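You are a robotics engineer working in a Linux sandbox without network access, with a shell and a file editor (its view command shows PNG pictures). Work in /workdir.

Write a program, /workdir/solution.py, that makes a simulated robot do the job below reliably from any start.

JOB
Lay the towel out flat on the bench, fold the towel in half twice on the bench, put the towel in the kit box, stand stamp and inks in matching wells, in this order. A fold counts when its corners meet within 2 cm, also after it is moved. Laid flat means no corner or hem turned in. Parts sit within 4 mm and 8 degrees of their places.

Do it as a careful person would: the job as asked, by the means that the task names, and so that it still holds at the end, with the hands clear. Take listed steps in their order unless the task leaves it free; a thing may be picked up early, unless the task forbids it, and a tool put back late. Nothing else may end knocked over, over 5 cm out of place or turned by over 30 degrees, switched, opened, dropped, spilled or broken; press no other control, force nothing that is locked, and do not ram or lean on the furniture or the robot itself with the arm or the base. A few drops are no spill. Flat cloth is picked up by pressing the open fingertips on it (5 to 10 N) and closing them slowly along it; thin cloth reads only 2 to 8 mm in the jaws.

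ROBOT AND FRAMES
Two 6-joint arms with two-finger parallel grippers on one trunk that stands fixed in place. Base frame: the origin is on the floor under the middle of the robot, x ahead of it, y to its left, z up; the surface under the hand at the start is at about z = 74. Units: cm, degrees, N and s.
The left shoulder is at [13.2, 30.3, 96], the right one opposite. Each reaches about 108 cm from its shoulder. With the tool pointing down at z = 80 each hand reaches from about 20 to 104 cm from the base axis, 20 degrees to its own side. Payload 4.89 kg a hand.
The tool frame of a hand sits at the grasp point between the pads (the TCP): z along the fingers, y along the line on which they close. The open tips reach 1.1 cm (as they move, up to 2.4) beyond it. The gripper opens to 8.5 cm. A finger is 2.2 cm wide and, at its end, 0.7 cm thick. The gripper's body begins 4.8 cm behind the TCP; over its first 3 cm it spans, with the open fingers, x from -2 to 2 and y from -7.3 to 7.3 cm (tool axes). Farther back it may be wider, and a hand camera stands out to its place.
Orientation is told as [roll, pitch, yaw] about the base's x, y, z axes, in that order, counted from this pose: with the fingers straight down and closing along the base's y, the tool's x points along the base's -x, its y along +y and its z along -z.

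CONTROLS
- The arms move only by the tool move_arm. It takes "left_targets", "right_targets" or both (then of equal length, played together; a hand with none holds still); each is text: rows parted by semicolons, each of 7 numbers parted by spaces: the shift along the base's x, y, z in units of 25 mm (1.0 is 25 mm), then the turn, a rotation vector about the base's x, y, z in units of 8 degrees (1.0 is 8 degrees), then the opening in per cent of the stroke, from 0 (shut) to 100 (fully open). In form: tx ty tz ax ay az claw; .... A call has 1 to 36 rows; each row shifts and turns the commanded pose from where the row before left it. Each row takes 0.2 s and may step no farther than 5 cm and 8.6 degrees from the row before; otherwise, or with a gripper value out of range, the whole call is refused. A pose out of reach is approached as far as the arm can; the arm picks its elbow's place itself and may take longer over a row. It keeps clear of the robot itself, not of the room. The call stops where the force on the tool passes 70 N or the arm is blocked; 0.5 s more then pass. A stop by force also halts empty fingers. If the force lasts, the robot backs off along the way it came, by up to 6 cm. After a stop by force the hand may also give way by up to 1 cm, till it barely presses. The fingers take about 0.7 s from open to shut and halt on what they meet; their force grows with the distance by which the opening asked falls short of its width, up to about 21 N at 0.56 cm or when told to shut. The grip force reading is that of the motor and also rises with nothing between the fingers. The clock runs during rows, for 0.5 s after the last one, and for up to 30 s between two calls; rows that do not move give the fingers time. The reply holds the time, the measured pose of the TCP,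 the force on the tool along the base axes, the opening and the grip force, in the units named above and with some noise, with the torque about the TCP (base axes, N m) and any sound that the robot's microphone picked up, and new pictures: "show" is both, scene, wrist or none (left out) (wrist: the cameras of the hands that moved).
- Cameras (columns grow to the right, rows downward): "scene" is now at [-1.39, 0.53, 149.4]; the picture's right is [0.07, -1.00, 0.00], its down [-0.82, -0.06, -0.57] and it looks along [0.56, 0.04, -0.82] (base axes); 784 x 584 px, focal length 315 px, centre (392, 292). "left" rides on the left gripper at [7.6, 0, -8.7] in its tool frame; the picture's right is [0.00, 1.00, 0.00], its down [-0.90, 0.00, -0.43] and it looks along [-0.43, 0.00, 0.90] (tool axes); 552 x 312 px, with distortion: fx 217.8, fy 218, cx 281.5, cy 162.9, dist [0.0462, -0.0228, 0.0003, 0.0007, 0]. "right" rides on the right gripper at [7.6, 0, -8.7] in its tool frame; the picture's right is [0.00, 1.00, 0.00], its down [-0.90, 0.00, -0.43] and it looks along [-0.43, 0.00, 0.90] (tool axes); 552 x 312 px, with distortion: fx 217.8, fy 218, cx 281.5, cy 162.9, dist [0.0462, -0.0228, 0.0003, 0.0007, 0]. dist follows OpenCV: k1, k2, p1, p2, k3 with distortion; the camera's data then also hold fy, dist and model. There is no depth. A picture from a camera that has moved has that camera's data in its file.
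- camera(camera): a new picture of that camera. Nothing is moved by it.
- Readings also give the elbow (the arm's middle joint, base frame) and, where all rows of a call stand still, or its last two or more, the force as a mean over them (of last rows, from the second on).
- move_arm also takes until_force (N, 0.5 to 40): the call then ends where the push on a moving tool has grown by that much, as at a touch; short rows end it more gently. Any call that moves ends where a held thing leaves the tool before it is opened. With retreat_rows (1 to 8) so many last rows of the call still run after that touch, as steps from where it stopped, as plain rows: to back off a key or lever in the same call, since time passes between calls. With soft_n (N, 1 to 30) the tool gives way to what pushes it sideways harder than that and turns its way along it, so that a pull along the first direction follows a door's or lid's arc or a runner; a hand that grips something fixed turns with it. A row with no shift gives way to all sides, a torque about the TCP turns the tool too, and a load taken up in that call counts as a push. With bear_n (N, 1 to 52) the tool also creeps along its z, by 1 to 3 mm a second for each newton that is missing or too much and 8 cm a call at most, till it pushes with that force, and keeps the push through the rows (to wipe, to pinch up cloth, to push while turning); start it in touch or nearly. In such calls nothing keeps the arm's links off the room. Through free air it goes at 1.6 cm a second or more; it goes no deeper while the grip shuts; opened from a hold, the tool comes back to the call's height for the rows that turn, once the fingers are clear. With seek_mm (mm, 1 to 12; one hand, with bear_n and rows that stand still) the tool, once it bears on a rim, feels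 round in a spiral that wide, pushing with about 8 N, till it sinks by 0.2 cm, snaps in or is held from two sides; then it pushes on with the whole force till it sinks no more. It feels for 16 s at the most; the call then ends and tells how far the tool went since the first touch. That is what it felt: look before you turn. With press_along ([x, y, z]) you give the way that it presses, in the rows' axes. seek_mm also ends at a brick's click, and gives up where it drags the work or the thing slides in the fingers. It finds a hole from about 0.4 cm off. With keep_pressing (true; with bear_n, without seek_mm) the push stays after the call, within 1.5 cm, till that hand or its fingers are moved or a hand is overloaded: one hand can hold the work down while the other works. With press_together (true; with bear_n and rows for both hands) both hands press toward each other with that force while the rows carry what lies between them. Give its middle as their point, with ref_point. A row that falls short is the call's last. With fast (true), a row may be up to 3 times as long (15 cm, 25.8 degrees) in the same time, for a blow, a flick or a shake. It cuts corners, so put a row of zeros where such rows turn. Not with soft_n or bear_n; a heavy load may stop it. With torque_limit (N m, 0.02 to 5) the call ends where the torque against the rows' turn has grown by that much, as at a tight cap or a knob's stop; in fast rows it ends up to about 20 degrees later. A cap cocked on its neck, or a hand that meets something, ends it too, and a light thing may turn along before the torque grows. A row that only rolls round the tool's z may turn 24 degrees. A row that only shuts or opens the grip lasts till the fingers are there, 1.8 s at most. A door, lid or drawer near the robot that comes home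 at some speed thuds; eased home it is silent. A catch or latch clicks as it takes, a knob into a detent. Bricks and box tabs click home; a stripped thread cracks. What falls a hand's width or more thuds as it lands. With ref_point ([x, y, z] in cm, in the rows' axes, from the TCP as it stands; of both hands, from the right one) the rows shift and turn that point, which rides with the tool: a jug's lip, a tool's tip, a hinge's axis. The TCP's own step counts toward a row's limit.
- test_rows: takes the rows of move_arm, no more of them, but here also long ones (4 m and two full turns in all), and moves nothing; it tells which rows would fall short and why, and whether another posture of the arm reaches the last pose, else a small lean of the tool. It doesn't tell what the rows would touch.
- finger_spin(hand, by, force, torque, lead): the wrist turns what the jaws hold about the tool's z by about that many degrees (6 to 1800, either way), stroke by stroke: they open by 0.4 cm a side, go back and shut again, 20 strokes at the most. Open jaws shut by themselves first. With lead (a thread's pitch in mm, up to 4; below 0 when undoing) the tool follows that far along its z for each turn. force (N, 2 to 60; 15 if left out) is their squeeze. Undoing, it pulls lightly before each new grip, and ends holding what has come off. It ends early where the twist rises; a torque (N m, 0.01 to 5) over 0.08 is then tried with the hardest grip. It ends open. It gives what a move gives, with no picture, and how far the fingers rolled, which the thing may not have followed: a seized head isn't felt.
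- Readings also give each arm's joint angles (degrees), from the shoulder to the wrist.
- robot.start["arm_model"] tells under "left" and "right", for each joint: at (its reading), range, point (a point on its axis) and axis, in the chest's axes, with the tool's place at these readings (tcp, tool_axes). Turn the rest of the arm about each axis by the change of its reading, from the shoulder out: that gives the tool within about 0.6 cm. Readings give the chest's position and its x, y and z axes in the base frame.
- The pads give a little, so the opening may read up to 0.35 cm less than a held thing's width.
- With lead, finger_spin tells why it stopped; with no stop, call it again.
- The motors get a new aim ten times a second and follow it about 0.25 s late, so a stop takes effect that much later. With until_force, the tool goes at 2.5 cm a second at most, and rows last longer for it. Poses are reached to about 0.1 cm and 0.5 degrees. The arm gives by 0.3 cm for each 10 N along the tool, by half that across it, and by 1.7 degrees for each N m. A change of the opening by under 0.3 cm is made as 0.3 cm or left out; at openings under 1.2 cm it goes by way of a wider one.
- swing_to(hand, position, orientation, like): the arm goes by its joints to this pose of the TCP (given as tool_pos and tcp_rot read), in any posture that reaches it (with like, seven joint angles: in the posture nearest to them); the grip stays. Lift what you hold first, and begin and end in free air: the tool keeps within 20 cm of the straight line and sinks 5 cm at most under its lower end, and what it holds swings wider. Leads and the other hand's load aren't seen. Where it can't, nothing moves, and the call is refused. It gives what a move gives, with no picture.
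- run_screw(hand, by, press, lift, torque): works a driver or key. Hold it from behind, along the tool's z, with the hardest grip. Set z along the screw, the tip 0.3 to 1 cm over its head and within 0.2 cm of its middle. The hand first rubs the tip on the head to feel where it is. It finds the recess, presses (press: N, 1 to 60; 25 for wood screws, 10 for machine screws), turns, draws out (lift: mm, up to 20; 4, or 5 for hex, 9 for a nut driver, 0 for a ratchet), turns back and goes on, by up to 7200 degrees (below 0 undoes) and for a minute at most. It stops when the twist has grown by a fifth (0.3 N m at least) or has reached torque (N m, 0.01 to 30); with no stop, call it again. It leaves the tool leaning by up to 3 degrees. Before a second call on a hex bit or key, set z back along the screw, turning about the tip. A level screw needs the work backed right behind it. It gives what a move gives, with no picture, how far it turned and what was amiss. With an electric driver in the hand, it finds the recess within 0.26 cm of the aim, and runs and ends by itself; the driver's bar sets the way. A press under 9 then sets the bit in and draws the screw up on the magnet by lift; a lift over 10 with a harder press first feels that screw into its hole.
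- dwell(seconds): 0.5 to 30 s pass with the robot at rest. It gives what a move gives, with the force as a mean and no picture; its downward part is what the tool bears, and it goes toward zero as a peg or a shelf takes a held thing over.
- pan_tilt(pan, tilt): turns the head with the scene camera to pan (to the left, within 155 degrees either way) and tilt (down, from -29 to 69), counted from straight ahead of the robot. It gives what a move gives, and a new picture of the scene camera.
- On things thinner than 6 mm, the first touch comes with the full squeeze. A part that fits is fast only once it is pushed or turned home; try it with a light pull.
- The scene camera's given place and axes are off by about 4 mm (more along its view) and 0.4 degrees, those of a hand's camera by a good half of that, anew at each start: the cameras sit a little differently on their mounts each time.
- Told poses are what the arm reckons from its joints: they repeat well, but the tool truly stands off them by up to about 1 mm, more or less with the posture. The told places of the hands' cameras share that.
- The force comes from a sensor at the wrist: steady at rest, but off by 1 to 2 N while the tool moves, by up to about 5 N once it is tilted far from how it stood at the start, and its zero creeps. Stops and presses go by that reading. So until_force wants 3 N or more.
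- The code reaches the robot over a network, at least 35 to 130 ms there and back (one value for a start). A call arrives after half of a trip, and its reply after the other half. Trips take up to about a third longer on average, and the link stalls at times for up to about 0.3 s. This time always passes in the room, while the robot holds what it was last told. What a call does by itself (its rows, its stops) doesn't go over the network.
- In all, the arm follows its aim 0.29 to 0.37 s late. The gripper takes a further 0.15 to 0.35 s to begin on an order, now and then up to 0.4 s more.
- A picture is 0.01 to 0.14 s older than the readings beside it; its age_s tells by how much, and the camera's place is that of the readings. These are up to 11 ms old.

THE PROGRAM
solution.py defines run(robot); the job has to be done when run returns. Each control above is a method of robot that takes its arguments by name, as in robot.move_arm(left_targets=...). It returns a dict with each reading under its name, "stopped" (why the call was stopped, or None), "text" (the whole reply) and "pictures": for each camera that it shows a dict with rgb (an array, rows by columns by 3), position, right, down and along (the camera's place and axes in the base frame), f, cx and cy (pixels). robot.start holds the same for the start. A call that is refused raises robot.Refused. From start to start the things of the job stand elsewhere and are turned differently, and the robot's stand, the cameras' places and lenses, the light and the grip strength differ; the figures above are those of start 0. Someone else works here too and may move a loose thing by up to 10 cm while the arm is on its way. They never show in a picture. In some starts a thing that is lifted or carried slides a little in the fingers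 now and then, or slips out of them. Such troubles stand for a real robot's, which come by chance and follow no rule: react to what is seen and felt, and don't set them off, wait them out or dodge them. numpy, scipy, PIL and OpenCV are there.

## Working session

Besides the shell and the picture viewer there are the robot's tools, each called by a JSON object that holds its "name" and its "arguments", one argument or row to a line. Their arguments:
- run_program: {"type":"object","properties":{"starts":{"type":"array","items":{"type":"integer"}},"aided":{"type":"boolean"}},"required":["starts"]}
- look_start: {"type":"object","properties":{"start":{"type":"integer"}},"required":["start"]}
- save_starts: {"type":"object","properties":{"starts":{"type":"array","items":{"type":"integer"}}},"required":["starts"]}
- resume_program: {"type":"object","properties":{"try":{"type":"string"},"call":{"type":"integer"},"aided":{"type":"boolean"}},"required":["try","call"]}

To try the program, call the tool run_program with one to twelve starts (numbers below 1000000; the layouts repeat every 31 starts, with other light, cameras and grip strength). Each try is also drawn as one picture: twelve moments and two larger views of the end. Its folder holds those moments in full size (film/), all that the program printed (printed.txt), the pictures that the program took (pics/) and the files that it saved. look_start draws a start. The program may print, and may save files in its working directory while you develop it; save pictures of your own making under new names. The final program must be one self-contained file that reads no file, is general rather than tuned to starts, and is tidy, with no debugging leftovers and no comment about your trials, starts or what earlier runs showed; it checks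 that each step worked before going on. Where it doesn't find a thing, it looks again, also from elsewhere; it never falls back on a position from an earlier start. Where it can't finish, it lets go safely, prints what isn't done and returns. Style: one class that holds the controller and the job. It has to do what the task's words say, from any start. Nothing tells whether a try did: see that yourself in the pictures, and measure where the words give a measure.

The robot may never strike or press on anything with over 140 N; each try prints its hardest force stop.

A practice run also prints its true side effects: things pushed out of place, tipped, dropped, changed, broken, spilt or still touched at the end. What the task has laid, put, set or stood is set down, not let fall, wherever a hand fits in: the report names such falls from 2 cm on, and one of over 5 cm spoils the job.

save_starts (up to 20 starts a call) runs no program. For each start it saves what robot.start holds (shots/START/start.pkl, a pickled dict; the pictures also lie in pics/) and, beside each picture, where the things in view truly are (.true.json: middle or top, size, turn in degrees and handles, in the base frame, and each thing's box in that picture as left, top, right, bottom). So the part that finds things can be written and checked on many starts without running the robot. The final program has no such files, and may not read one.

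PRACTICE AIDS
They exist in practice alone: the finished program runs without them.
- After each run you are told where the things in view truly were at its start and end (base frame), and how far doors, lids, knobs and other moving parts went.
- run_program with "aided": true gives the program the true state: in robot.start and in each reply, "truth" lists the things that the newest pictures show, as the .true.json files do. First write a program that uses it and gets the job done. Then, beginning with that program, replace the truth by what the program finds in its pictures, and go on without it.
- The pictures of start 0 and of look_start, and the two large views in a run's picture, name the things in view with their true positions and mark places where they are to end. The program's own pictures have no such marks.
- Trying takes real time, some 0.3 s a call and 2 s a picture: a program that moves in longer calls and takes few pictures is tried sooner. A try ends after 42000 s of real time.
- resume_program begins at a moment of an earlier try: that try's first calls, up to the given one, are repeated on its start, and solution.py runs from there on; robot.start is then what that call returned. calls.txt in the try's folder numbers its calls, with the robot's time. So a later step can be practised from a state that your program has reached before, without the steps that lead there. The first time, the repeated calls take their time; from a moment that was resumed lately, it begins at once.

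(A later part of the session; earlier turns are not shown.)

View /workdir/tmp/a.png

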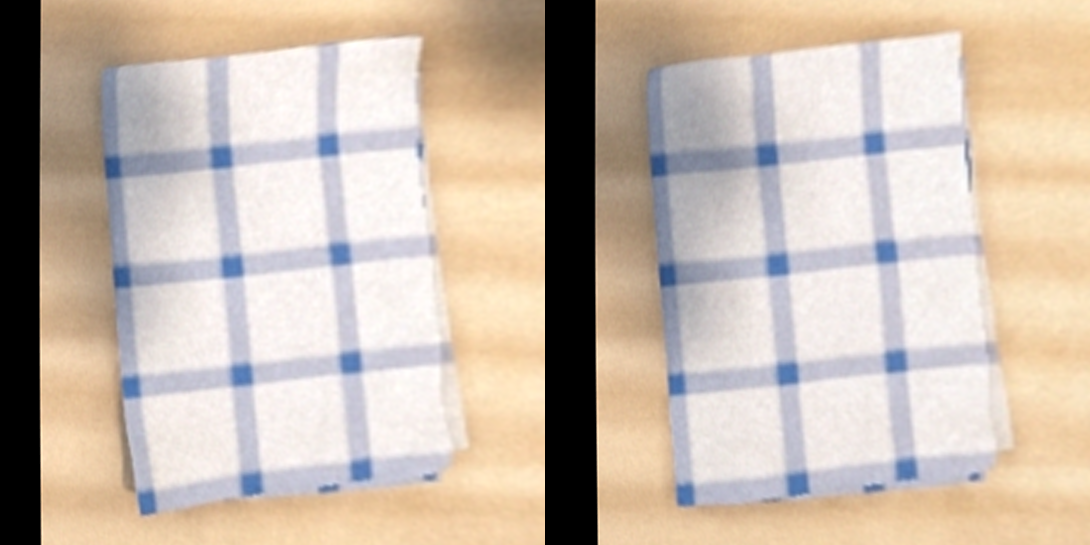

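```bash
cd /workdir && cat src/55_smooth.py; grep -n "resumed" -A14 dev/harness.py | cut -c1-260 | head -24; sed -n '144,150p' runs/105_start25/calls.txt | cut -c1-100
```

```text
    # ------------------------------------------------------------------ smoothing

    def smooth_out(self, shape, tolerance):
        """Sweep out turned edges while that helps.  Gives the outline, and whether it is flat."""
        if not self.well_placed(shape) and self.slide(shape):
            shape = self.find_towel()
        totals = [np.inf, np.inf]
        while True:
            shape = self.scan(shape)
            if not self.lies_open(shape):
                return shape, False
            flaws = [flaw for flaw in self.flaws_of(shape) if flaw.size > 0.75]
            flat = all(flaw.size < tolerance for flaw in flaws)
            totals.append(sum(flaw.size for flaw in flaws))
            if not flaws or totals[-1] > 0.8 * totals[-2 if flat else -3]:
                return shape, flat
            self.iron(flaws)

    def well_placed(self, shape):
        """Whether an open towel lies clear on the bench, with room for the hands at its corners."""
        room = min(self.clearance(shape.outline).min(), self.on_bench(shape.outline).min() - 1)
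        return self.gap(shape.centre, self.site.centre) < 1.5 or (
            room > 1.0 and all(self.plan_pair(pair, -side) for side, pair in self.corners_of(shape).items()))

    def flaws_of(self, shape):
        """Where an open towel's corners and sides should end, which way, and how much they lack."""
        box = self.box_round(shape)
        lacks = np.maximum(np.tile([TOWEL_SHORT, TOWEL_LONG], 2) - box.sides - 0.6, 0)
        for i, (corner, size) in enumerate(zip(box.corners, box.missing)):
            along = self.unit(box.corners[i - 3] - corner)
            out = -self.leftward(along)
            crease = shape.outline[np.linalg.norm(shape.outline - corner, axis=1) < 1.1 * size + 0.1]
            yield SimpleNamespace(point=corner, size=size,
                                  out=self.unit(corner - crease.mean(axis=0) + 0.3 * (out - along)))
            way, notch = ((shape.outline - corner) @ np.column_stack([along, -out])).T
            lack = np.interp(way, [0, box.sides[i]], [lacks[i - 1], lacks[i - 3]])
            ends = np.linspace(5, box.sides[i] - 5, 3 + i % 2)
            for first, last in zip(ends, ends[1:]):
                own = (way > first) & (way < last) & (notch < 12)
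                worst = np.argmax(np.where(own, notch - 0.05 * abs(way - (first + last) / 2), -np.inf))
                yield SimpleNamespace(point=corner + way[worst] * along + lack[worst] * out, out=out,
                                      size=0.7 * (notch[worst] + lack[worst]))

    def pressings(self, hand, points):
        """The ways for the shut fingertips to go from point to point on the bench without turning."""
        now, heading = self.pose(hand)[3], self.heading(points[1] - points[0])
        lean = 1.05 * max((self.leaned(hand, self.at(point, BENCH_Z + 2, 0.0))[4:6] for point in points),
                          key=np.linalg.norm)
        for turn in (-90, 90, 0, 180):
            pose = self.unwound(hand, self.at(points[0], BENCH_Z, heading + turn, lean))
            pose[2] += abs(self.turn_of(pose).as_matrix()[2, :2]) @ FINGERTIP_HALVES
            last = self.shifted(pose, points[1] - points[0])
            if all(self.comfortable(hand, end, 0.4) and self.headroom(end, 0.0) > 0.6
                   for end in (pose, last)):
                yield SimpleNamespace(pose=pose, last=last,
                                      cost=(turn % 180 == 0) + abs(pose[3] - now) / 300)

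    def iron(self, flaws):
        """Share flaws out between the hands, and work on two at a time where there is room."""
        queues = {hand: [] for hand in HANDS}
        for flaw in flaws:
            leftish = (flaw.point - self.site.centre) @ self.site.left > 0
            for hand in HANDS if leftish else HANDS[::-1]:
                stands = list(self.ironing_stands(hand, flaw))
                if stands:
                    queues[hand].append(stands)
                    break
        while any(queues.values()):
            options = {hand: queue[0] for hand, queue in queues.items() if queue}
            stands = self.cheapest(options, STROKE) or self.cheapest(dict([options.popitem()]), STROKE)
            self.iron_at(stands)
            for hand in stands:
                queues[hand].pop(0)

    def ironing_stands(self, hand, flaw):
        """The poses in which a hand's wide open fingers straddle a turned edge."""
        crease, behind = flaw.point - flaw.size * flaw.out, max(3.7 - flaw.size, flaw.size - 1.2)
        for swing in (0, 20, -20, 38, -38):
            out = self.toward(self.heading(flaw.out) + swing)
            for pose in self.stances(hand, crease - behind * out, out, 0.0, 6.0):
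                cost = abs(swing) + np.hypot(*pose[4:6]) + abs(pose[3] - self.pose(hand)[3]) / 30
                yield SimpleNamespace(pose=pose, out=out, cost=cost, flaw=flaw)

    def iron_at(self, stands):
        """Pin the cloth with one finger, and sweep it outward with the other."""
        roll = self.roll_over(-HOVER, 1.2)
        self.touch_down({hand: stand.pose - [*3.0 * stand.out, 0, 0, *roll * stand.out]
                         for hand, stand in stands.items()}, dict.fromkeys(stands, 1.2))
        self.stroke({hand: stand.out for hand, stand in stands.items()}, 7.2, 5, (1, 8, 4), -HOVER)
        self.lift(stands, 7, step=1.5, opening=STROKE)

    def slide(self, shape):
        """Press on both ends of the open towel and slide it onto the site.  False if it can't."""
        corners = self.box_round(shape).corners
        middle, left = corners.mean(axis=0), self.unit([1, 1, -1, -1] @ corners)
        leading = np.sign((self.site.centre - middle) @ self.site.ahead)
        for lead, half in product((9 * leading, 0, -9 * leading), (18, 13)):
            if self.shove({hand: [middle - lead * self.leftward(left) + SIDE[hand] * half * left,
                                  self.on_site(lead, SIDE[hand] * half)] for hand in HANDS}):
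                self.laid = [self.on_site(*np.array([-self.leftward(left), left]) @ (place - middle))
                             for place in self.laid]
                self.towel_near = self.site.centre
                return True
        return False

    def shove(self, tracks):
        """Press shut fingertips on the cloth and slide them from point to point, if the arms can."""
        stands = self.cheapest({hand: list(self.pressings(hand, track)) for hand, track in tracks.items()}, 0.0)
        if stands:
            self.travel({hand: self.raised(stand.pose, 0.9) for hand, stand in stands.items()},
                        over=BENCH_Z + 8, opening=0.0)
            self.play({hand: self.pose(hand) + np.outer([0, 1, 1], stand.last - stand.pose)
                       for hand, stand in stands.items()}, [4, 13, 1], bear_n=4, press_along=[0, 0, -1])
            self.lift(stands, 7)
        return bool(stands)
81:def resumed(f):
82-    """for resume_program: finds the earlier try by its start state and restores the job's memory"""
83-    def run(robot):
84-        import zlib,base64
85-        saved=pickle.loads(zlib.decompress(base64.b64decode(SAVED)))
86-        key=min(saved,key=lambda k:abs(saved[k][0]['time']-robot.start['time'])*0.05+np.linalg.norm(np.subtract(saved[k][0]['left_tool_pos'],robot.start['left_tool_pos']))+np.linalg.norm(np.subtract(saved[k][0]['right_tool_pos'],robot.start['right_tool_pos'
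87-        st,ctx=saved[key]
88-        robot.start.setdefault('arm_model',st['arm_model'])
89-        for k,v in st.items(): robot.start.setdefault(k,v)
90:        j=Dev(robot); vars(j).update(ctx); j.key=key; j.box_home=ctx.get('box_home',j.box.centre); log('>> resumed',key)
91-        j.bench.grid=j.grid(ROOM,0.5,BENCH_Z); j.bench.inside=np.minimum(np.float32(j.bench.inside),j.bench.grid.points[...,0]-20); j.bench.clear=np.float32(j.bench.clear)
92-        for h in HANDS:
93-            if j.width(h)<1: j.opening[h]=0.0
94-        try: f(j)
95-        except Exception: log(traceback.format_exc()); print('EXC',traceback.format_exc().split(chr(10))[-2][-90:])
96-    return run
97-def gaps(j,tag):
98-    if 'towel' not in j.truth: return
99-    K=np.array(j.truth['towel']['own_corners']); d=lambda a,b:round(float(np.linalg.norm(K[a]-K[b])),1)
100-    A=np.array([[*j.site.ahead,0],[*j.site.left,0],[0,0,1]]); low=K[:,2].argmin()
101-    log('>> GAP',tag,j.n,'03/12',d(0,3),d(1,2),*(['01/23',d(0,1),d(2,3),'02/13',d(0,2),d(1,3),str(r1((K-[*K[low,:2],74.1])@A.T)).replace(' ','')] if d(0,1)<25 else [r1(A@(K[0]-K[3])),r1(A@(K[1]-K[2]))]),'top',round(j.truth['towel']['top_z']-74,1))
144 346.8 s move_arm
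145 349.5 s move_arm
146 352.2 s move_arm
147 352.3 s camera
148 356.4 s move_arm
149 358.5 s move_arm
150 360.6 s move_arm
```

```bash
cd /workdir && python3 dev/save.py 080_start25:110 080_start11:119 080_start5:112 080_start13:276 105_start25:37 104_start87:137 104_start67:144 104_start88:259 && cat > dev/p.py <<'EOF'
ORDER={'105_start25:37':([2,1,0,3],6)}
@resumed
def run(j):
    j.limit=5000; j.picture('scene'); j.towel_near=np.array(j.truth['towel']['centre'][:2]); order,hd=ORDER[j.key]
    s=j.find_towel(36); c=j.crease_of(s,hd,4); X=j.toward(c.heading); Y=j.leftward(X); Y=Y*np.sign((C_(j)[:,:2].mean(0)-s.centre)@Y)
    O=c.middle-c.drop*X-(c.span/2+2.2)*Y; W=lambda x,y:O+x*X+y*Y; A=np.array([[*X,0],[*Y,0],[0,0,1]])
    def K(tag):
        k=((C_(j)-[*O,74.1])@A.T)[order]; D=k[:,None]-k[None]
        print(tag,j.n,'x',F_(k[:,0]),'y',F_(k[:,1]),'z',F_(k[:,2]),'gap %.1f/%.1f'%(np.linalg.norm(D[...,:2],axis=2).max(),np.linalg.norm(D,axis=2).max()),'top %.1f'%(j.truth['towel']['top_z']-74),'F',*[j.state[h+'_force'][2] for h in HANDS])
    def P(h,x,y,z,op,u):
        yaw=j.heading(u); yaw=j.pose(h)[3]+j.wrap(yaw-j.pose(h)[3],180); return j.at(W(x,y),74+z-j.shortening(op),yaw)
    def walk(h,a,b,step=1.8,z=.35,op=3.):
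        pts=np.linspace(a,b,int(j.gap(a,b)/step)+2); Q=[P(h,*p,z,op,W(*b)-W(*a)) for p in pts]; j.travel({h:j.raised(Q[0],3.5)},opening=op)
        for i in range(0,len(Q),5):
            j.play({h:[j.raised(q,by) for q in Q[i:i+5] for by in(2.5,0,0,2.5)]},[1,1,2,1]*len(Q[i:i+5])); K(' walk')
        j.lift([h],5)
    def hover(h,*pts,z=.55,op=0.):
        Q=[P(h,*p,z,op,W(*pts[1])-W(*pts[0])) for p in pts]; j.opening[h]=op; j.move({h:[j.risen(h,80),j.raised(Q[0],5),j.raised(Q[0],2)]}); j.move({h:Q[:1]},step=1); K(' down')
        for q in Q[1:]: j.move({h:[q]},step=1.2); K(' hover')
        j.lift([h],5)
    def pin(h,x,y,f=10):
        q=j.at(W(x,y),74,j.pose(h)[3],25*j.unit(W(x,y)-j.parked(h)[:2])); j.touch_down({h:q},{h:0.}); j.send({h:[[0]*7]*4},bear_n=f,keep_pressing=True,press_along=[0,0,-1]); K('pinned')
    K('start'); exec(OPS,dict(globals(),**locals())); K('end')
EOF
cat > dev/w.sh <<'EOF'
#!/bin/bash
cd /workdir; echo "OPS='''$1'''" > dev/v.py; dev/build.sh dev/harness.py dev/gaps.py dev/saved.py dev/p.py dev/v.py; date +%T
EOF
chmod +x dev/w.sh; dev/w.sh "walk('left',(3.2,1.2),(3.2,16)); hover('left',(2,1.2),(2,8),(2,17)); j.find_towel(36)"
```

```text
18:32:45
```

{"name": "resume_program", "arguments": {
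  "try": "105_start25",
  "call": 147,
  "aided": true
}}

```text
start 25: the program ran to its end; ended at 382 s after 14 calls; force stops 0; side effects: none; picture: runs/106_start25/film.png
truly, at the start (base frame, cm): towel middle [76.7, 16.5, 76.3], its own corners [[73.8, 28.4, 74.1], [82.9, 17.0, 74.1], [65.1, 9.1, 74.1], [75.8, 28.2, 74.4]], 16% lying open; bench top [82.3, -39.5, 74.0], turned -90.0 degrees; kit box top [58.8, -31.2, 74.5], turned -90.0 degrees; dot stamp middle [60.2, -56.6, 77.6], turned 173.0 degrees; red ink pot middle [66.8, -57.3, 76.9], turned -97.0 degrees; yellow ink pot middle [53.7, -55.8, 76.9], turned -97.0 degrees; green ink pot middle [48.0, -56.3, 76.9], turned -50.0 degrees; blue ink pot middle [73.3, -58.1, 76.9], turned -97.0 degrees; kit box middle [58.8, -34.5, 75.8], turned -90.0 degrees; ink tray middle [60.2, -56.6, 74.5], turned -97.0 degrees
truly, at the end (base frame, cm): towel middle [56.6, -5.8, 74.4], its own corners [[52.6, -18.9, 74.4], [52.7, -19.3, 74.2], [55.0, -19.5, 74.1], [53.5, -19.1, 74.4]], 27% lying open; bench top [82.3, -39.5, 74.0], turned -90.0 degrees; kit box top [58.8, -31.2, 74.5], turned -90.0 degrees; dot stamp middle [60.2, -56.6, 77.6], turned 173.0 degrees; red ink pot middle [66.8, -57.3, 76.9], turned -97.0 degrees; yellow ink pot middle [53.7, -55.8, 76.9], turned -97.0 degrees; green ink pot middle [48.0, -56.3, 76.9], turned -50.0 degrees; kit box middle [58.8, -34.5, 75.8], turned -90.0 degrees; ink tray middle [60.2, -56.6, 74.5], turned -97.0 degrees
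start 3 x  2.1  0.5  0.7  1.3 y 19.3 17.5 17.1 17.9 z  0.0  0.2  0.3  0.4 gap 2.6/2.6 top 3.2 F -0.4 -0.3
 walk 5 x  2.1  0.5  0.7  1.3 y 19.3 17.5 17.1 17.9 z  0.0  0.2  0.3  0.4 gap 2.6/2.6 top 1.7 F -0.5 -0.2
 walk 6 x  2.1  0.6  0.7  1.3 y 19.3 17.5 17.1 17.9 z  0.0  0.1  0.3  0.3 gap 2.6/2.6 top 1.7 F -0.6 -0.2
 down 9 x  2.1  0.6  0.7  1.3 y 19.3 17.5 17.1 17.9 z  0.0  0.1  0.3  0.3 gap 2.6/2.6 top 1.7 F -0.6 -0.4
 hover 10 x  3.9  2.2  2.2  2.8 y 22.2 20.7 20.3 21.0 z  0.0  0.1  0.3  0.3 gap 2.5/2.6 top 2.9 F -0.5 -0.3
 hover 11 x  9.9  7.7  7.5  8.4 y 28.8 28.2 27.8 28.2 z  0.0  0.1  0.3  0.3 gap 2.6/2.6 top 3.0 F -0.3 -0.3
end 14 x  9.9  7.7  7.6  8.5 y 28.8 28.3 27.9 28.2 z  0.0  0.1  0.3  0.3 gap 2.5/2.5 top 2.3 F -1.1 -0.1
```

```bash
cd /workdir; grep -v "^>>" runs/105_start25/log.txt | sed -n '18,36p' | cut -c1-190
```

```text
18 t295 r89 fold_across/lift_and_lay scene 
19 t305 r92 lift_and_lay/pick_up/travel  l[63.8,23.8,87.1,-13.4,3.1,-0.5] F[-0.1,-0.3,-0.9] w4.65 r[76.5,-3.1,87.1,166.8,-3.6,0.9] F[0.3,0.0,0.0] w4.65 
20 t307 r93 fold_across/lift_and_lay/pick_up  l[63.8,11.8,80.9,-13.1,6.7,-1.6] F[-0.6,0.2,-1.2] w4.65 r[76.6,8.8,81.0,166.7,-6.7,1.4] F[0.1,-0.5,0.1] w4.65 
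21 t308 r94 pick_up/pinch_ruck/pinch_ridge  l[63.7,11.9,76.6,-13.1,7.1,-1.8] F[-0.2,-0.1,-0.7] w4.65 r[76.7,8.8,76.5,166.7,-6.6,1.5] F[-0.1,-0.1,0.4] w4.65 
22 t311 r102 pinch_ruck/pinch_ridge/settle  l[63.9,11.8,74.0,-13.1,7.0,-1.7] F[-0.7,0.0,0.7] w4.65 stopped in row 9 (left hand): the force on the tool changed by as much as was asked; the c
23 t313 r116 pinch_ruck/pinch_ridge/settle  r[76.6,8.9,74.1,166.7,-6.6,1.5] F[-0.2,-0.8,1.2] w4.65 stopped in row 9 (right hand): the force on the tool changed by as much as was asked; the 
24 t319 r175 pinch_ruck/pinch_ridge/stroke  l[64.0,11.9,74.2,-13.0,7.2,-1.4] F[-1.2,0.5,12.5] w0.32 r[76.6,8.9,74.3,166.8,-6.3,1.6] F[-0.8,-2.1,11.6] w0.45 
25 t321 r196 pick_up/pinch_ruck/carry  l[63.6,11.9,79.4,-13.3,6.5,-2.0] F[0.1,-0.3,-1.2] w0.32 r[76.5,8.8,79.4,166.7,-7.2,1.6] F[-0.8,-0.1,-0.5] w0.45 
26 t322 r210 pick_up/pinch_ruck/carry  l[63.8,11.9,77.2,-13.3,7.1,-1.5] F[1.0,-0.8,-0.6] w0.32 r[76.6,8.9,77.3,166.7,-6.8,1.4] F[-0.3,-0.2,0.5] w0.45 
27 t324 r224 pick_up/pinch_ruck/set_jaws  r[76.6,8.9,77.3,166.7,-6.9,1.4] F[0.0,-0.1,0.3] w2.83 
28 t326 r236 lift_and_lay/pick_up/pinch_ruck  r[76.6,8.8,75.8,166.7,-6.8,1.4] F[0.3,0.0,0.3] w2.83 
29 t327 r248 pick_up/pinch_ruck/set_jaws  r[76.6,8.8,75.8,166.8,-6.7,1.9] F[-0.2,-0.3,-0.2] w0.38 
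30 t329 r265 fold_across/lift_and_lay/fly  l[63.8,11.8,80.0,-13.2,6.7,-1.4] F[-0.1,0.1,-1.4] w0.32 r[76.7,8.8,80.0,166.7,-6.8,1.4] F[-0.1,0.1,-0.6] w0.38 
31 t337 r338 lift_and_lay/fly/carry  l[36.6,7.7,97.7,-89.4,-0.0,-7.1] F[1.1,-0.7,-1.1] w0.32 r[36.7,-5.5,97.6,90.8,-0.1,7.2] F[0.2,0.7,-0.3] w0.38 
32 t338 r345 lift_and_lay/fly/carry  l[36.5,7.7,97.6,-89.8,-0.1,-7.1] F[0.5,0.0,-1.1] w0.32 r[36.5,-5.7,97.6,89.9,0.0,7.1] F[0.7,0.9,-0.4] w0.38 
33 t345 r417 fly/draw_down/carry  l[65.1,7.7,75.3,-88.2,-29.7,-7.2] F[1.6,-1.1,0.5] w0.32 r[65.1,-5.7,75.4,88.3,-29.8,7.0] F[0.2,0.2,0.1] w0.38 
34 t347 r429 lift_and_lay/release_ridge/set_jaws  l[65.1,7.7,75.3,-88.2,-29.7,-7.2] F[1.6,-0.6,0.3] w1.78 r[65.1,-5.7,75.4,88.3,-29.8,7.0] F[0.2,0.1,-0.3] w1.78 
35 t350 r439 fold_across/lift_and_lay/release_ridge  l[65.1,19.7,87.0,-88.2,-15.1,-3.5] F[1.6,-0.3,-1.0] w1.78 r[65.1,-17.7,87.0,88.1,-15.2,3.7] F[0.3,0.0,-0.2] w1.78 
36 t352 r441 find_towel/look_at/travel  l[55.5,-1.3,98.5,-89.9,-0.1,-0.3] F[0.1,0.2,-0.1] w8.5 
```

```bash
cd /workdir && python3 dev/save.py 080_start25:110 080_start11:119 080_start5:112 080_start13:276 105_start25:37 105_start25:23 && cat > dev/q.py <<'EOF'
SETUP={'105_start25:23':([70.2,10.3],256.8,[2,1,0,3])}
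_log=log
def log(*a):
    _log(*a)
    if str(a[0])[:4] in('>> K','>> V'): print(' '.join(map(str,a))[5:])
@resumed
def run(j):
    j.limit=5000; j.picture('scene'); m,hd,j.order=SETUP[j.key]; c=j.crease_at(np.array(m),hd,48.4,17.6,2); c.drop-=MORE
    j.plan=p=j.plan_lift(c); j.phase='f2'; j.leg=1; P={h:g.pose for h,g in p.holds[0].items()}; way=j.toward(hd); hem=j.leftward(way); a,b=sorted(HANDS,key=lambda h:P[h][:2]@hem)
    def K(): K_(j,'pin')
    def close(f=10,rows=9): j.stroke(dict.fromkeys(HANDS,0*way),0.,f,(4,rows,3)); K()
    def to(za,zb): j.go({a:[j.shifted(P[a],z=74+za)],b:[j.shifted(P[b],z=74+zb)]},step=1.2)
    def pic(): j.picture(b)
    def regrip(h,z,op,look=False):
        j.set_jaws([h],op); look and pic(); j.go({h:[j.shifted(P[h],z=74+z)]},step=1.2); look and pic(); j.set_jaws([h],0.); K()
    def hang(z=23.5):
        j.go({h:[j.shifted(P[h],.09*hem*(1 if h==b else -1),74+z-MORE)] for h in HANDS},step=2,ease=6); j.call('dwell',seconds=1.); K_(j,'hang')
    def fly(): j.leg=0; j.fly(p); K_(j,'see')
    exec(OPS,dict(globals(),**locals()))
MORE=0
EOF
cat > dev/q.sh <<'EOF'
#!/bin/bash
cd /workdir; echo "OPS='''$1'''; $2" > dev/v.py; dev/build.sh dev/harness.py dev/gaps.py dev/saved.py dev/q.py dev/v.py; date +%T
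EOF
chmod +x dev/q.sh; dev/q.sh "pic(); close(); pic(); to(3,3); pic(); to(6,6); K(); pic(); hang(); pic(); fly()"; cat dev/lp.sh
```

```text
18:43:20
#!/bin/bash
# last N pictures of the newest run
cd /workdir; r=$(ls -t runs | head -1); rm -f tmp/a.png
python3 - $r $1 ${2:-0.75} <<'P'
import sys,glob,cv2,numpy as np
fs=[f for f in sorted(glob.glob(f'runs/{sys.argv[1]}/pics/*.png')) if 'scene' not in f][-int(sys.argv[2]):]; s=float(sys.argv[3])
im=[cv2.resize(cv2.imread(f),None,fx=s,fy=s,interpolation=cv2.INTER_AREA) for f in fs]; im+=[0*im[0]]*(len(im)%2)
cv2.imwrite('tmp/a.png',np.vstack([np.hstack(im[i:i+2]) for i in range(0,len(im),2)]))
P
```

{"name": "resume_program", "arguments": {
  "try": "105_start25",
  "call": 133,
  "aided": true
}}

```text
start 25: the program ran to its end; ended at 355 s after 14 calls; force stops 0; side effects: towel is still touched; picture: runs/107_start25/film.png
truly, at the start (base frame, cm): towel middle [76.7, 16.5, 76.3], its own corners [[73.8, 28.4, 74.1], [82.9, 17.0, 74.1], [65.1, 9.1, 74.1], [75.8, 28.2, 74.4]], 16% lying open; bench top [82.3, -39.5, 74.0], turned -90.0 degrees; kit box top [58.8, -31.2, 74.5], turned -90.0 degrees; dot stamp middle [60.2, -56.6, 77.6], turned 173.0 degrees; red ink pot middle [66.8, -57.3, 76.9], turned -97.0 degrees; yellow ink pot middle [53.7, -55.8, 76.9], turned -97.0 degrees; green ink pot middle [48.0, -56.3, 76.9], turned -50.0 degrees; blue ink pot middle [73.3, -58.1, 76.9], turned -97.0 degrees; kit box middle [58.8, -34.5, 75.8], turned -90.0 degrees; ink tray middle [60.2, -56.6, 74.5], turned -97.0 degrees
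truly, at the end (base frame, cm): towel middle [54.7, 0.2, 74.4], its own corners [[43.3, -7.3, 74.4], [43.1, -7.7, 74.3], [44.7, -9.5, 74.1], [43.3, -7.6, 74.5]], 26% lying open; bench top [82.3, -39.5, 74.0], turned -90.0 degrees; kit box top [58.8, -31.2, 74.5], turned -90.0 degrees; dot stamp middle [60.2, -56.6, 77.6], turned 173.0 degrees; red ink pot middle [66.8, -57.3, 76.9], turned -97.0 degrees; yellow ink pot middle [53.7, -55.8, 76.9], turned -97.0 degrees; green ink pot middle [48.0, -56.3, 76.9], turned -50.0 degrees; blue ink pot middle [73.3, -58.1, 76.9], turned -97.0 degrees; kit box middle [58.8, -34.5, 75.8], turned -90.0 degrees
f2.pin 3 len -0.2  0.0 -0.0  0.2 out  1.4  1.1 -1.1 -1.0 at 21.5 16.4 z  0.4  0.0  0.0  0.0 | 43.3/43.3 | top 2.0 w 0.32 0.63
f2.pin 7 len -0.8 -0.3  0.3  0.6 out  1.6  1.0 -1.0 -0.8 at 19.9 16.9 z  0.3  0.0  0.0  0.0 | 40.0/40.0 | top 7.6 w 0.32 0.53
f2.hang 10 len -1.4  0.2 -0.2  0.0 out  2.1  0.2 -0.2  0.3 at 22.1 16.8 | 3.5/3.8 | top 25.0 w 0.32 0.53
f2.hang 13 len -1.4  0.2 -0.2 -0.1 out  2.3  0.2 -0.2  0.2 at 22.2 16.7 | 3.7/3.9 | top 25.1 w 0.32 0.49
f2.see 14 len -1.5  0.1 -0.1 -0.1 out  2.0  0.2 -0.2  0.1 at 21.8 17.1 z  0.0  0.2  0.3  0.4 | 2.6/2.6 | top 2.7 w 0.32 0.49
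```

```bash
cd /workdir; cat > dev/lc.py <<'EOF'
# last N hand pictures of the newest run, cropped round the fingertips
import sys,glob,os,cv2,numpy as np
r=sorted(os.listdir('runs'))[-1]; fs=[f for f in sorted(glob.glob(f'runs/{r}/pics/*.png')) if 'scene' not in f][-int(sys.argv[1]):]
im=[cv2.resize(cv2.imread(f)[140:312,181:381],None,fx=1.6,fy=1.6,interpolation=cv2.INTER_CUBIC) for f in fs]; im+=[0*im[0]]*(-len(im)%3)
cv2.imwrite('tmp/a.png',np.vstack([np.hstack(im[i:i+3]) for i in range(0,len(im),3)]))
EOF
python3 dev/lc.py 5
```

```text
(no output)
```

View /workdir/tmp/a.png

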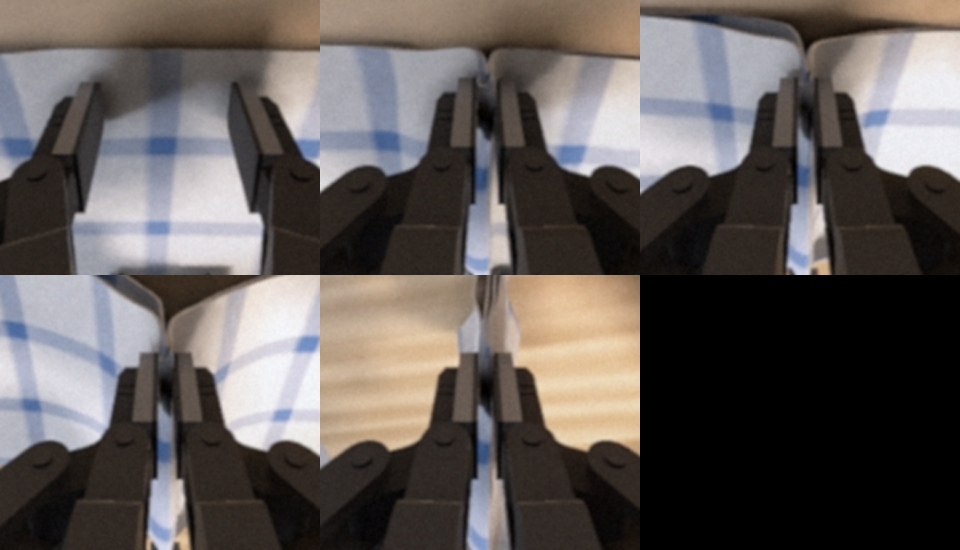

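```bash
cd /workdir && python3 - <<'EOF'
s=open('dev/q.py').read()
s=s.replace("    def pic():","""    def stand(off,op):
        for h in HANDS: P[h]=j.shifted(P[h],off*way)
        j.go({h:[j.shifted(j.pose(h),z=75),j.shifted(P[h],z=75)] for h in HANDS},opening=op); j.settle(P); K()
    def pic():""")
open('dev/q.py','w').write(s)
EOF
dev/q.sh "stand(.35,3.7); pic(); close(); to(6,6); K(); pic(); hang()"
```

```text
18:52:10
```

{"name": "resume_program", "arguments": {
  "try": "105_start25",
  "call": 133,
  "aided": true
}}

```text
start 25: the program ran to its end; ended at 341 s after 10 calls; force stops 0; side effects: towel is still touched; picture: runs/108_start25/film.png
truly, at the start (base frame, cm): towel middle [76.7, 16.5, 76.3], its own corners [[73.8, 28.4, 74.1], [82.9, 17.0, 74.1], [65.1, 9.1, 74.1], [75.8, 28.2, 74.4]], 16% lying open; bench top [82.3, -39.5, 74.0], turned -90.0 degrees; kit box top [58.8, -31.2, 74.5], turned -90.0 degrees; dot stamp middle [60.2, -56.6, 77.6], turned 173.0 degrees; red ink pot middle [66.8, -57.3, 76.9], turned -97.0 degrees; yellow ink pot middle [53.7, -55.8, 76.9], turned -97.0 degrees; green ink pot middle [48.0, -56.3, 76.9], turned -50.0 degrees; blue ink pot middle [73.3, -58.1, 76.9], turned -97.0 degrees; kit box middle [58.8, -34.5, 75.8], turned -90.0 degrees; ink tray middle [60.2, -56.6, 74.5], turned -97.0 degrees
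truly, at the end (base frame, cm): towel middle [68.0, 10.4, 85.4], its own corners [[72.6, 4.5, 74.1], [75.1, 11.9, 74.1], [78.8, 9.8, 75.7], [78.0, 6.8, 75.5]], 10% lying open; kit box top [58.8, -31.2, 74.5], turned -90.0 degrees; dot stamp middle [60.2, -56.6, 77.6], turned 173.0 degrees; red ink pot middle [66.8, -57.3, 76.9], turned -97.0 degrees; yellow ink pot middle [53.7, -55.8, 76.9], turned -97.0 degrees; green ink pot middle [48.0, -56.3, 76.9], turned -50.0 degrees; blue ink pot middle [73.3, -58.1, 76.9], turned -97.0 degrees
f2.pin 4 len -0.3 -0.2  0.2  0.4 out  0.9  0.6 -0.6 -0.4 at 23.6 16.7 z  0.4  0.0  0.0  0.0 | 47.4/47.4 | top 0.9 w 3.67 3.64
f2.pin 6 len -0.7  0.0 -0.0  0.3 out  1.5  0.9 -0.9 -0.8 at 21.9 16.5 z  0.4  0.0  0.0  0.0 | 44.1/44.1 | top 1.8 w 0.28 0.28
f2.pin 7 len -1.2 -0.5  0.5  0.5 out  1.3  0.7 -0.7 -0.3 at 20.9 16.6 z  0.4  0.0  0.0  0.1 | 41.7/41.7 | top 7.0 w 0.24 0.28
f2.hang 10 len -1.6  0.0  0.0 -1.4 out  4.4  0.4 -0.4  4.4 at 23.4 12.6 | 8.2/8.4 | top 25.1 w 0.24 0.28
```

```bash
cd /workdir && dev/q.sh "close(25); to(6,6); K(); pic(); hang()"
```

```text
18:55:49
```

{"name": "resume_program", "arguments": {
  "try": "105_start25",
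  "call": 133,
  "aided": true
}}

```text
start 25: the program ran to its end; ended at 333 s after 6 calls; force stops 0; side effects: towel is still touched; picture: runs/109_start25/film.png
truly, at the start (base frame, cm): towel middle [76.7, 16.5, 76.3], its own corners [[73.8, 28.4, 74.1], [82.9, 17.0, 74.1], [65.1, 9.1, 74.1], [75.8, 28.2, 74.4]], 16% lying open; bench top [82.3, -39.5, 74.0], turned -90.0 degrees; kit box top [58.8, -31.2, 74.5], turned -90.0 degrees; dot stamp middle [60.2, -56.6, 77.6], turned 173.0 degrees; red ink pot middle [66.8, -57.3, 76.9], turned -97.0 degrees; yellow ink pot middle [53.7, -55.8, 76.9], turned -97.0 degrees; green ink pot middle [48.0, -56.3, 76.9], turned -50.0 degrees; blue ink pot middle [73.3, -58.1, 76.9], turned -97.0 degrees; kit box middle [58.8, -34.5, 75.8], turned -90.0 degrees; ink tray middle [60.2, -56.6, 74.5], turned -97.0 degrees
truly, at the end (base frame, cm): towel middle [71.1, 10.0, 86.8], its own corners [[78.4, 8.5, 75.7], [78.5, 8.4, 75.2], [80.8, 9.3, 76.8], [78.3, 6.7, 75.5]], 5% lying open; kit box top [58.8, -31.2, 74.5], turned -90.0 degrees; dot stamp middle [60.2, -56.6, 77.6], turned 173.0 degrees; red ink pot middle [66.8, -57.3, 76.9], turned -97.0 degrees; yellow ink pot middle [53.7, -55.8, 76.9], turned -97.0 degrees; green ink pot middle [48.0, -56.3, 76.9], turned -50.0 degrees; blue ink pot middle [73.3, -58.1, 76.9], turned -97.0 degrees
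f2.pin 2 len  0.0  0.2 -0.2  0.0 out  1.0  0.7 -0.7 -0.5 at 21.5 16.5 z  0.4  0.0  0.0  0.0 | 43.2/43.2 | top 2.0 w 0.35 0.66
f2.pin 3 len -1.0 -0.5  0.5  0.8 out  1.5  1.0 -1.0 -0.9 at 20.6 16.7 z  0.3  0.0  0.0  0.0 | 41.6/41.6 | top 6.3 w 0.32 0.45
f2.hang 6 len -1.3  0.2 -0.2 -0.0 out  2.1  0.1 -0.1  0.3 at 22.0 17.0 | 3.6/3.8 | top 25.0 w 0.32 0.45
```

```bash
cd /workdir && dev/q.sh "stand(.35,3.7); close(); to(6,6); pic(); to(3.2,3.2); pic(); regrip(b,.4,2.6,1); pic(); regrip(a,.4,2.4); to(6,6); pic(); hang()" "MORE=2"
```

```text
18:59:18
```

{"name": "resume_program", "arguments": {
  "try": "105_start25",
  "call": 133,
  "aided": true
}}

```text
start 25: the program ran to its end; ended at 354 s after 22 calls; force stops 0; side effects: towel is still touched; picture: runs/110_start25/film.png
truly, at the start (base frame, cm): towel middle [76.7, 16.5, 76.3], its own corners [[73.8, 28.4, 74.1], [82.9, 17.0, 74.1], [65.1, 9.1, 74.1], [75.8, 28.2, 74.4]], 16% lying open; bench top [82.3, -39.5, 74.0], turned -90.0 degrees; kit box top [58.8, -31.2, 74.5], turned -90.0 degrees; dot stamp middle [60.2, -56.6, 77.6], turned 173.0 degrees; red ink pot middle [66.8, -57.3, 76.9], turned -97.0 degrees; yellow ink pot middle [53.7, -55.8, 76.9], turned -97.0 degrees; green ink pot middle [48.0, -56.3, 76.9], turned -50.0 degrees; blue ink pot middle [73.3, -58.1, 76.9], turned -97.0 degrees; kit box middle [58.8, -34.5, 75.8], turned -90.0 degrees; ink tray middle [60.2, -56.6, 74.5], turned -97.0 degrees
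truly, at the end (base frame, cm): towel middle [69.5, 10.1, 86.8], its own corners [[74.7, 9.5, 74.3], [74.7, 11.3, 74.1], [78.8, 9.8, 76.2], [76.1, 7.1, 75.1]], 5% lying open; kit box top [58.8, -31.2, 74.5], turned -90.0 degrees; dot stamp middle [60.2, -56.6, 77.6], turned 173.0 degrees; red ink pot middle [66.8, -57.3, 76.9], turned -97.0 degrees; yellow ink pot middle [53.7, -55.8, 76.9], turned -97.0 degrees; green ink pot middle [48.0, -56.3, 76.9], turned -50.0 degrees; blue ink pot middle [73.3, -58.1, 76.9], turned -97.0 degrees
f2.pin 4 len -0.5 -0.4  0.4  0.7 out  1.1  0.8 -0.8 -0.5 at 23.3 16.9 z  0.3  0.0  0.0  0.0 | 46.9/46.9 | top 0.9 w 3.67 3.64
f2.pin 5 len -0.5 -0.3  0.3  0.3 out  1.3  0.9 -0.9 -0.5 at 22.1 16.6 z  0.4  0.0  0.0  0.1 | 44.3/44.3 | top 1.9 w 0.35 0.28
f2.pin 14 len -1.0 -0.6  0.6  0.2 out  1.0  0.7 -0.7  0.0 at 20.3 16.9 z  0.4  0.0  0.0  0.1 | 40.6/40.6 | top 4.6 w 0.32 0.94
f2.pin 18 len -0.9 -0.6  0.6  0.1 out  0.8  0.6 -0.6  0.1 at 20.1 15.6 z  0.4  0.0  0.0  0.1 | 40.1/40.1 | top 4.3 w 0.35 0.94
f2.hang 22 len -2.0  0.1 -0.1 -0.9 out  4.1 -0.2  0.2  2.1 at 21.3 13.0 | 4.4/4.8 | top 25.3 w 0.35 0.63
```

```bash
cd /workdir && python3 dev/lc.py 6
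```

```text
(no output)
```

View /workdir/tmp/a.png

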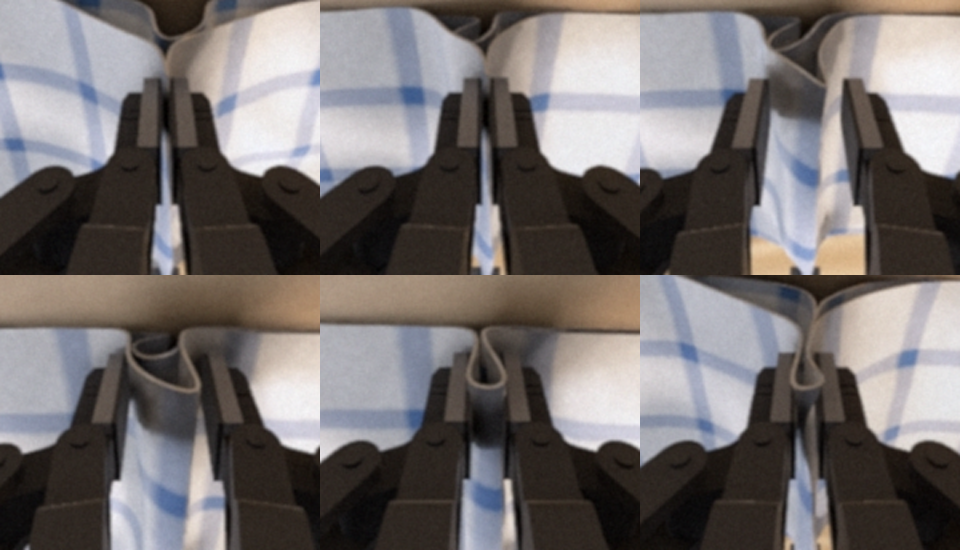

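```bash
cd /workdir && python3 - <<'EOF'
s=open('dev/q.py').read()
s=s.replace("    def pic():","""    def over(sign,bite=1.9,drag=0,th=.2,force=10,tilt=35):
        j.lift(HANDS,8); k=C_(j); w=sign*way; T=(k[:,:2]-c.middle)@w>0; L=j.leftward(w); hs=np.sign(L@hem)
        Te=((k[T,:2]-c.middle)@w).max(); m=c.middle+(Te-bite)*w; o=[i for t in(0,1) for i in (j.order[1],j.order[0],j.order[3],j.order[2]) if T[i]==t]
        def K(tag):
            k=((C_(j)-[*c.middle,74.1])@np.array([[*-w,0],[*hem,0],[0,0,1]]).T)[o]; D=k[:,None]-k[None]
            print(tag,j.n,'x',F_(k[:,0]),'y',F_(k[:,1]),'z',F_(k[:,2]),'gap %.1f/%.1f'%(np.linalg.norm(D[...,:2],axis=2).max(),np.linalg.norm(D,axis=2).max()),'top %.1f'%(j.truth['towel']['top_z']-74),*[j.width(h) for h in HANDS],r1(max(([(j.pose(h)[:2]-c.middle)@u for u in(hem,-w)] for h in HANDS))[::-1]))
        e=j.changed(c,middle=m,heading=j.heading(w)); run=47.3-2*bite
        prof=[(0,1.5,0),(7-drag/3,9,0),(run/2-drag,20,0),(run/2-drag+3,19,-5),(run-drag-9,11,-20),(run-drag-2,3,-tilt),(run-drag,1.1,-tilt)]
        lines=[np.array([*m-x*w,74+z,e.heading,t]) for x,z,t in prof]; best=None
        for first in j.holds_on(e):
            H=[first]
            for l in lines:
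                H.append(j.cheapest({h:list(j.leanings(h,g,l)) for h,g in H[-1].items()},1.0))
                if not H[-1]: break
            else:
                cost=sum(map(j.strain,H))
                if not best or cost<best[0]: best=cost,H
        H=best[1]; print('cost %.1f'%best[0],[[(round(x[h].lean),round(x[h].tilt)) for x in(H[0],H[-1])] for h in HANDS]); K('start')
        def grasp(poses,way):
            op=bite+1.0; roll=j.roll_over(th,op); poses={h:q+[*op/2*way,0,0,*-roll*way] for h,q in poses.items()}
            j.go({h:[j.shifted(q,z=77)] for h,q in poses.items()},opening=op); j.settle(poses); j.stroke(dict.fromkeys(poses,way),0.,force,(4,8,3),th)
        KitJob.pick_up(j,SimpleNamespace(holds=H,crease=e),grasp); K('pin'); [j.picture(h) for h in HANDS]
        j.go({h:[H[1][h].pose] for h in HANDS},step=1); K('up')
        j.go({h:[x[h].pose for x in H[2:6]] for h in HANDS},step=2,ease=4); K('mid'); [j.picture(h) for h in HANDS]
        j.go({h:[x[h].pose for x in H[6:]] for h in HANDS},step=1.6,ease=3); K('down'); j.release_ridge(); K('free'); j.towel_near=np.array(j.truth['towel']['centre'][:2]); j.find_towel(36)
    def pic():""")
open('dev/q.py','w').write(s)
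EOF
dev/q.sh "over(-1)"
```

```text
19:06:18
```

{"name": "resume_program", "arguments": {
  "try": "105_start25",
  "call": 133,
  "aided": true
}}

```text
start 25: the program ran to its end; ended at 320 s after 2 calls; force stops 0; side effects: none; picture: runs/111_start25/film.png
truly, at the start (base frame, cm): towel middle [76.7, 16.5, 76.3], its own corners [[73.8, 28.4, 74.1], [82.9, 17.0, 74.1], [65.1, 9.1, 74.1], [75.8, 28.2, 74.4]], 16% lying open; bench top [82.3, -39.5, 74.0], turned -90.0 degrees; kit box top [58.8, -31.2, 74.5], turned -90.0 degrees; dot stamp middle [60.2, -56.6, 77.6], turned 173.0 degrees; red ink pot middle [66.8, -57.3, 76.9], turned -97.0 degrees; yellow ink pot middle [53.7, -55.8, 76.9], turned -97.0 degrees; green ink pot middle [48.0, -56.3, 76.9], turned -50.0 degrees; blue ink pot middle [73.3, -58.1, 76.9], turned -97.0 degrees; kit box middle [58.8, -34.5, 75.8], turned -90.0 degrees; ink tray middle [60.2, -56.6, 74.5], turned -97.0 degrees
truly, at the end (base frame, cm): towel middle [70.5, 10.1, 74.1], its own corners [[72.1, -14.5, 74.1], [84.0, 31.1, 74.1], [84.3, 30.9, 74.5], [72.2, -14.8, 74.1]], 51% lying open; dot stamp middle [60.2, -56.6, 77.6], turned 173.0 degrees; red ink pot middle [66.8, -57.3, 76.9], turned -97.0 degrees; yellow ink pot middle [53.7, -55.8, 76.9], turned -97.0 degrees; green ink pot middle [48.0, -56.3, 76.9], turned -50.0 degrees; blue ink pot middle [73.3, -58.1, 76.9], turned -97.0 degrees
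EXC TypeError: 'NoneType' object is not subscriptable
```

```bash
cd /workdir && cat > tmp/o1.py <<'EOF'
import sys,zlib,base64,pickle; sys.path.insert(0,'.'); sys.path.insert(0,'dev')
from core import *; from saved import SAVED
st,ctx=pickle.loads(zlib.decompress(base64.b64decode(SAVED)))['105_start25:23']
j=KitJob(SimpleNamespace(start=st)); vars(j).update(ctx); j.bench.grid=j.grid(ROOM,0.5,BENCH_Z); j.bench.inside=np.float32(j.bench.inside); j.bench.clear=np.float32(j.bench.clear)
c=j.crease_at(np.array([70.2,10.3]),256.8,48.4,17.6,2); way=j.toward(256.8); bite=1.9; tilt=35
for sign in(1,-1):
  for drag in (0,8,16):
    w=sign*way; m=c.middle+(23.65-bite)*w; e=j.changed(c,middle=m,heading=j.heading(w)); run=47.3-2*bite
    prof=[(0,1.5,0),(7-drag/3,9,0),(run/2-drag,20,0),(run/2-drag+3,19,-5),(run-drag-9,11,-20),(run-drag-2,3,-tilt),(run-drag,1.1,-tilt)]
    lines=[np.array([*m-x*w,74+z,e.heading,t]) for x,z,t in prof]; print(sign,drag,m.round(),j.clearance(m))
    for first in j.holds_on(e):
        H=[first]
        for l in lines:
            H.append(j.cheapest({h:list(j.leanings(h,g,l)) for h,g in H[-1].items()},1.0))
            if not H[-1]: break
        print('  ',first['left'].offset>0,[first[h].turn for h in HANDS],[[(int(x[h].lean),int(x[h].tilt)) for h in HANDS] for x in H[::7] if x],len(H),bool(H[-1]))
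EOF
python3 tmp/o1.py
```

```text
1 0 [ 65. -11.] 9.624659
   True [-90, 90] [[(-14, 0), (7, 0)], [(-23, 40), (7, 40)]] 8 True
   False [90, -90] [[(7, 0), (-14, 0)], [(7, -30), (4, 40)]] 8 True
   True [-90, -90] [[(-14, 0), (14, 0)], [(-23, 40), (23, 30)]] 8 True
   True [90, 90] [[(-14, 0), (14, 0)], [(-14, -30), (14, 10)]] 8 True
   False [-90, -90] [[(14, 0), (-14, 0)]] 7 False
   False [90, 90] [[(14, 0), (-14, 0)], [(14, -30), (4, 40)]] 8 True
   False [-90, 90] [[(21, 0), (-28, 0)]] 6 False
   True [90, -90] [[(-14, 0), (35, 0)], [(-14, -30), (35, 10)]] 8 True
1 8 [ 65. -11.] 9.624659
   True [-90, 90] [[(-14, 0), (7, 0)], [(-23, 30), (16, 20)]] 8 True
   False [90, -90] [[(7, 0), (-14, 0)], [(7, -30), (-5, 30)]] 8 True
   True [-90, -90] [[(-14, 0), (14, 0)], [(-23, 30), (14, 20)]] 8 True
   True [90, 90] [[(-14, 0), (14, 0)], [(-14, -30), (23, -10)]] 8 True
   False [-90, -90] [[(14, 0), (-14, 0)]] 8 False
   False [90, 90] [[(14, 0), (-14, 0)], [(14, -30), (-5, 30)]] 8 True
   False [-90, 90] [[(21, 0), (-28, 0)]] 7 False
   True [90, -90] [[(-14, 0), (35, 0)], [(-14, -30), (35, -20)]] 8 True
1 16 [ 65. -11.] 9.624659
   True [-90, 90] [[(-14, 0), (7, 0)], [(-14, 30), (7, 20)]] 8 True
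   False [90, -90] [[(7, 0), (-14, 0)], [(7, -30), (-5, 10)]] 8 True
   True [-90, -90] [[(-14, 0), (14, 0)], [(-14, 30), (32, -20)]] 8 True
   True [90, 90] [[(-14, 0), (14, 0)], [(-14, -40), (14, -20)]] 8 True
   False [-90, -90] [[(14, 0), (-14, 0)], [(5, 50), (-5, 10)]] 8 True
   False [90, 90] [[(14, 0), (-14, 0)], [(14, -30), (-5, 10)]] 8 True
   False [-90, 90] [[(21, 0), (-28, 0)]] 8 False
   True [90, -90] [[(-14, 0), (35, 0)], [(-14, -30), (35, -30)]] 8 True
-1 0 [75. 31.] 51.97534
-1 8 [75. 31.] 51.97534
-1 16 [75. 31.] 51.97534
```

```bash
cd /workdir && dev/q.sh "over(1,drag=19)"
```

```text
19:10:49
```

{"name": "resume_program", "arguments": {
  "try": "105_start25",
  "call": 133,
  "aided": true
}}

```text
start 25: the program ran to its end; ended at 350 s after 15 calls; force stops 0; side effects: towel is still touched; picture: runs/112_start25/film.png
truly, at the start (base frame, cm): towel middle [76.7, 16.5, 76.3], its own corners [[73.8, 28.4, 74.1], [82.9, 17.0, 74.1], [65.1, 9.1, 74.1], [75.8, 28.2, 74.4]], 16% lying open; bench top [82.3, -39.5, 74.0], turned -90.0 degrees; kit box top [58.8, -31.2, 74.5], turned -90.0 degrees; dot stamp middle [60.2, -56.6, 77.6], turned 173.0 degrees; red ink pot middle [66.8, -57.3, 76.9], turned -97.0 degrees; yellow ink pot middle [53.7, -55.8, 76.9], turned -97.0 degrees; green ink pot middle [48.0, -56.3, 76.9], turned -50.0 degrees; blue ink pot middle [73.3, -58.1, 76.9], turned -97.0 degrees; kit box middle [58.8, -34.5, 75.8], turned -90.0 degrees; ink tray middle [60.2, -56.6, 74.5], turned -97.0 degrees
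truly, at the end (base frame, cm): towel middle [70.5, 10.8, 74.5], its own corners [[58.6, -2.1, 74.1], [83.5, 27.5, 74.1], [83.7, 27.2, 74.4], [77.5, 10.0, 75.1]], 37% lying open; bench top [82.3, -39.5, 74.0], turned -90.0 degrees; kit box top [58.8, -31.2, 74.5], turned -90.0 degrees; dot stamp middle [60.2, -56.6, 77.6], turned 173.0 degrees; red ink pot middle [66.8, -57.3, 76.9], turned -97.0 degrees; yellow ink pot middle [53.7, -55.8, 76.9], turned -97.0 degrees; green ink pot middle [48.0, -56.3, 76.9], turned -50.0 degrees; blue ink pot middle [73.3, -58.1, 76.9], turned -97.0 degrees
cost 1.7 [[(-14, 0), (-14, -40)], [(14, 0), (14, -30)]]
start 2 x 23.4 23.3 -24.0 -23.7 y  8.7  9.0  7.7  7.5 z  0.0  0.4  0.0  0.0 gap 47.4/47.4 top 0.9 4.65 4.65 [0.1, 6.6]
pin 8 x 23.3 23.2 -22.3 -22.2 y  8.8  9.0  7.0  6.4 z  0.0  0.3  0.0  0.0 gap 45.7/45.7 top 1.6 0.1 0.24 [-22.1, 6.6]
up 11 x 23.3 23.2 -22.4 -23.4 y  8.8  9.0  7.0  7.2 z  0.0  0.3  0.3  0.0 gap 46.7/46.7 top 1.4 0.1 0.1 [-22.0, 6.5]
mid 12 x 19.8 19.5 -7.1 -18.7 y  9.0  9.3  7.1 -6.5 z  0.0  0.3 10.4  0.0 gap 41.5/41.5 top 11.3 0.1 0.07 [-6.6, 6.6]
EXC  12 (right hand): the held thing left the tool; the commanded pose is now the measured one
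```

```bash
cd /workdir && dev/lp.sh 5 0.8
```

```text
(no output)
```

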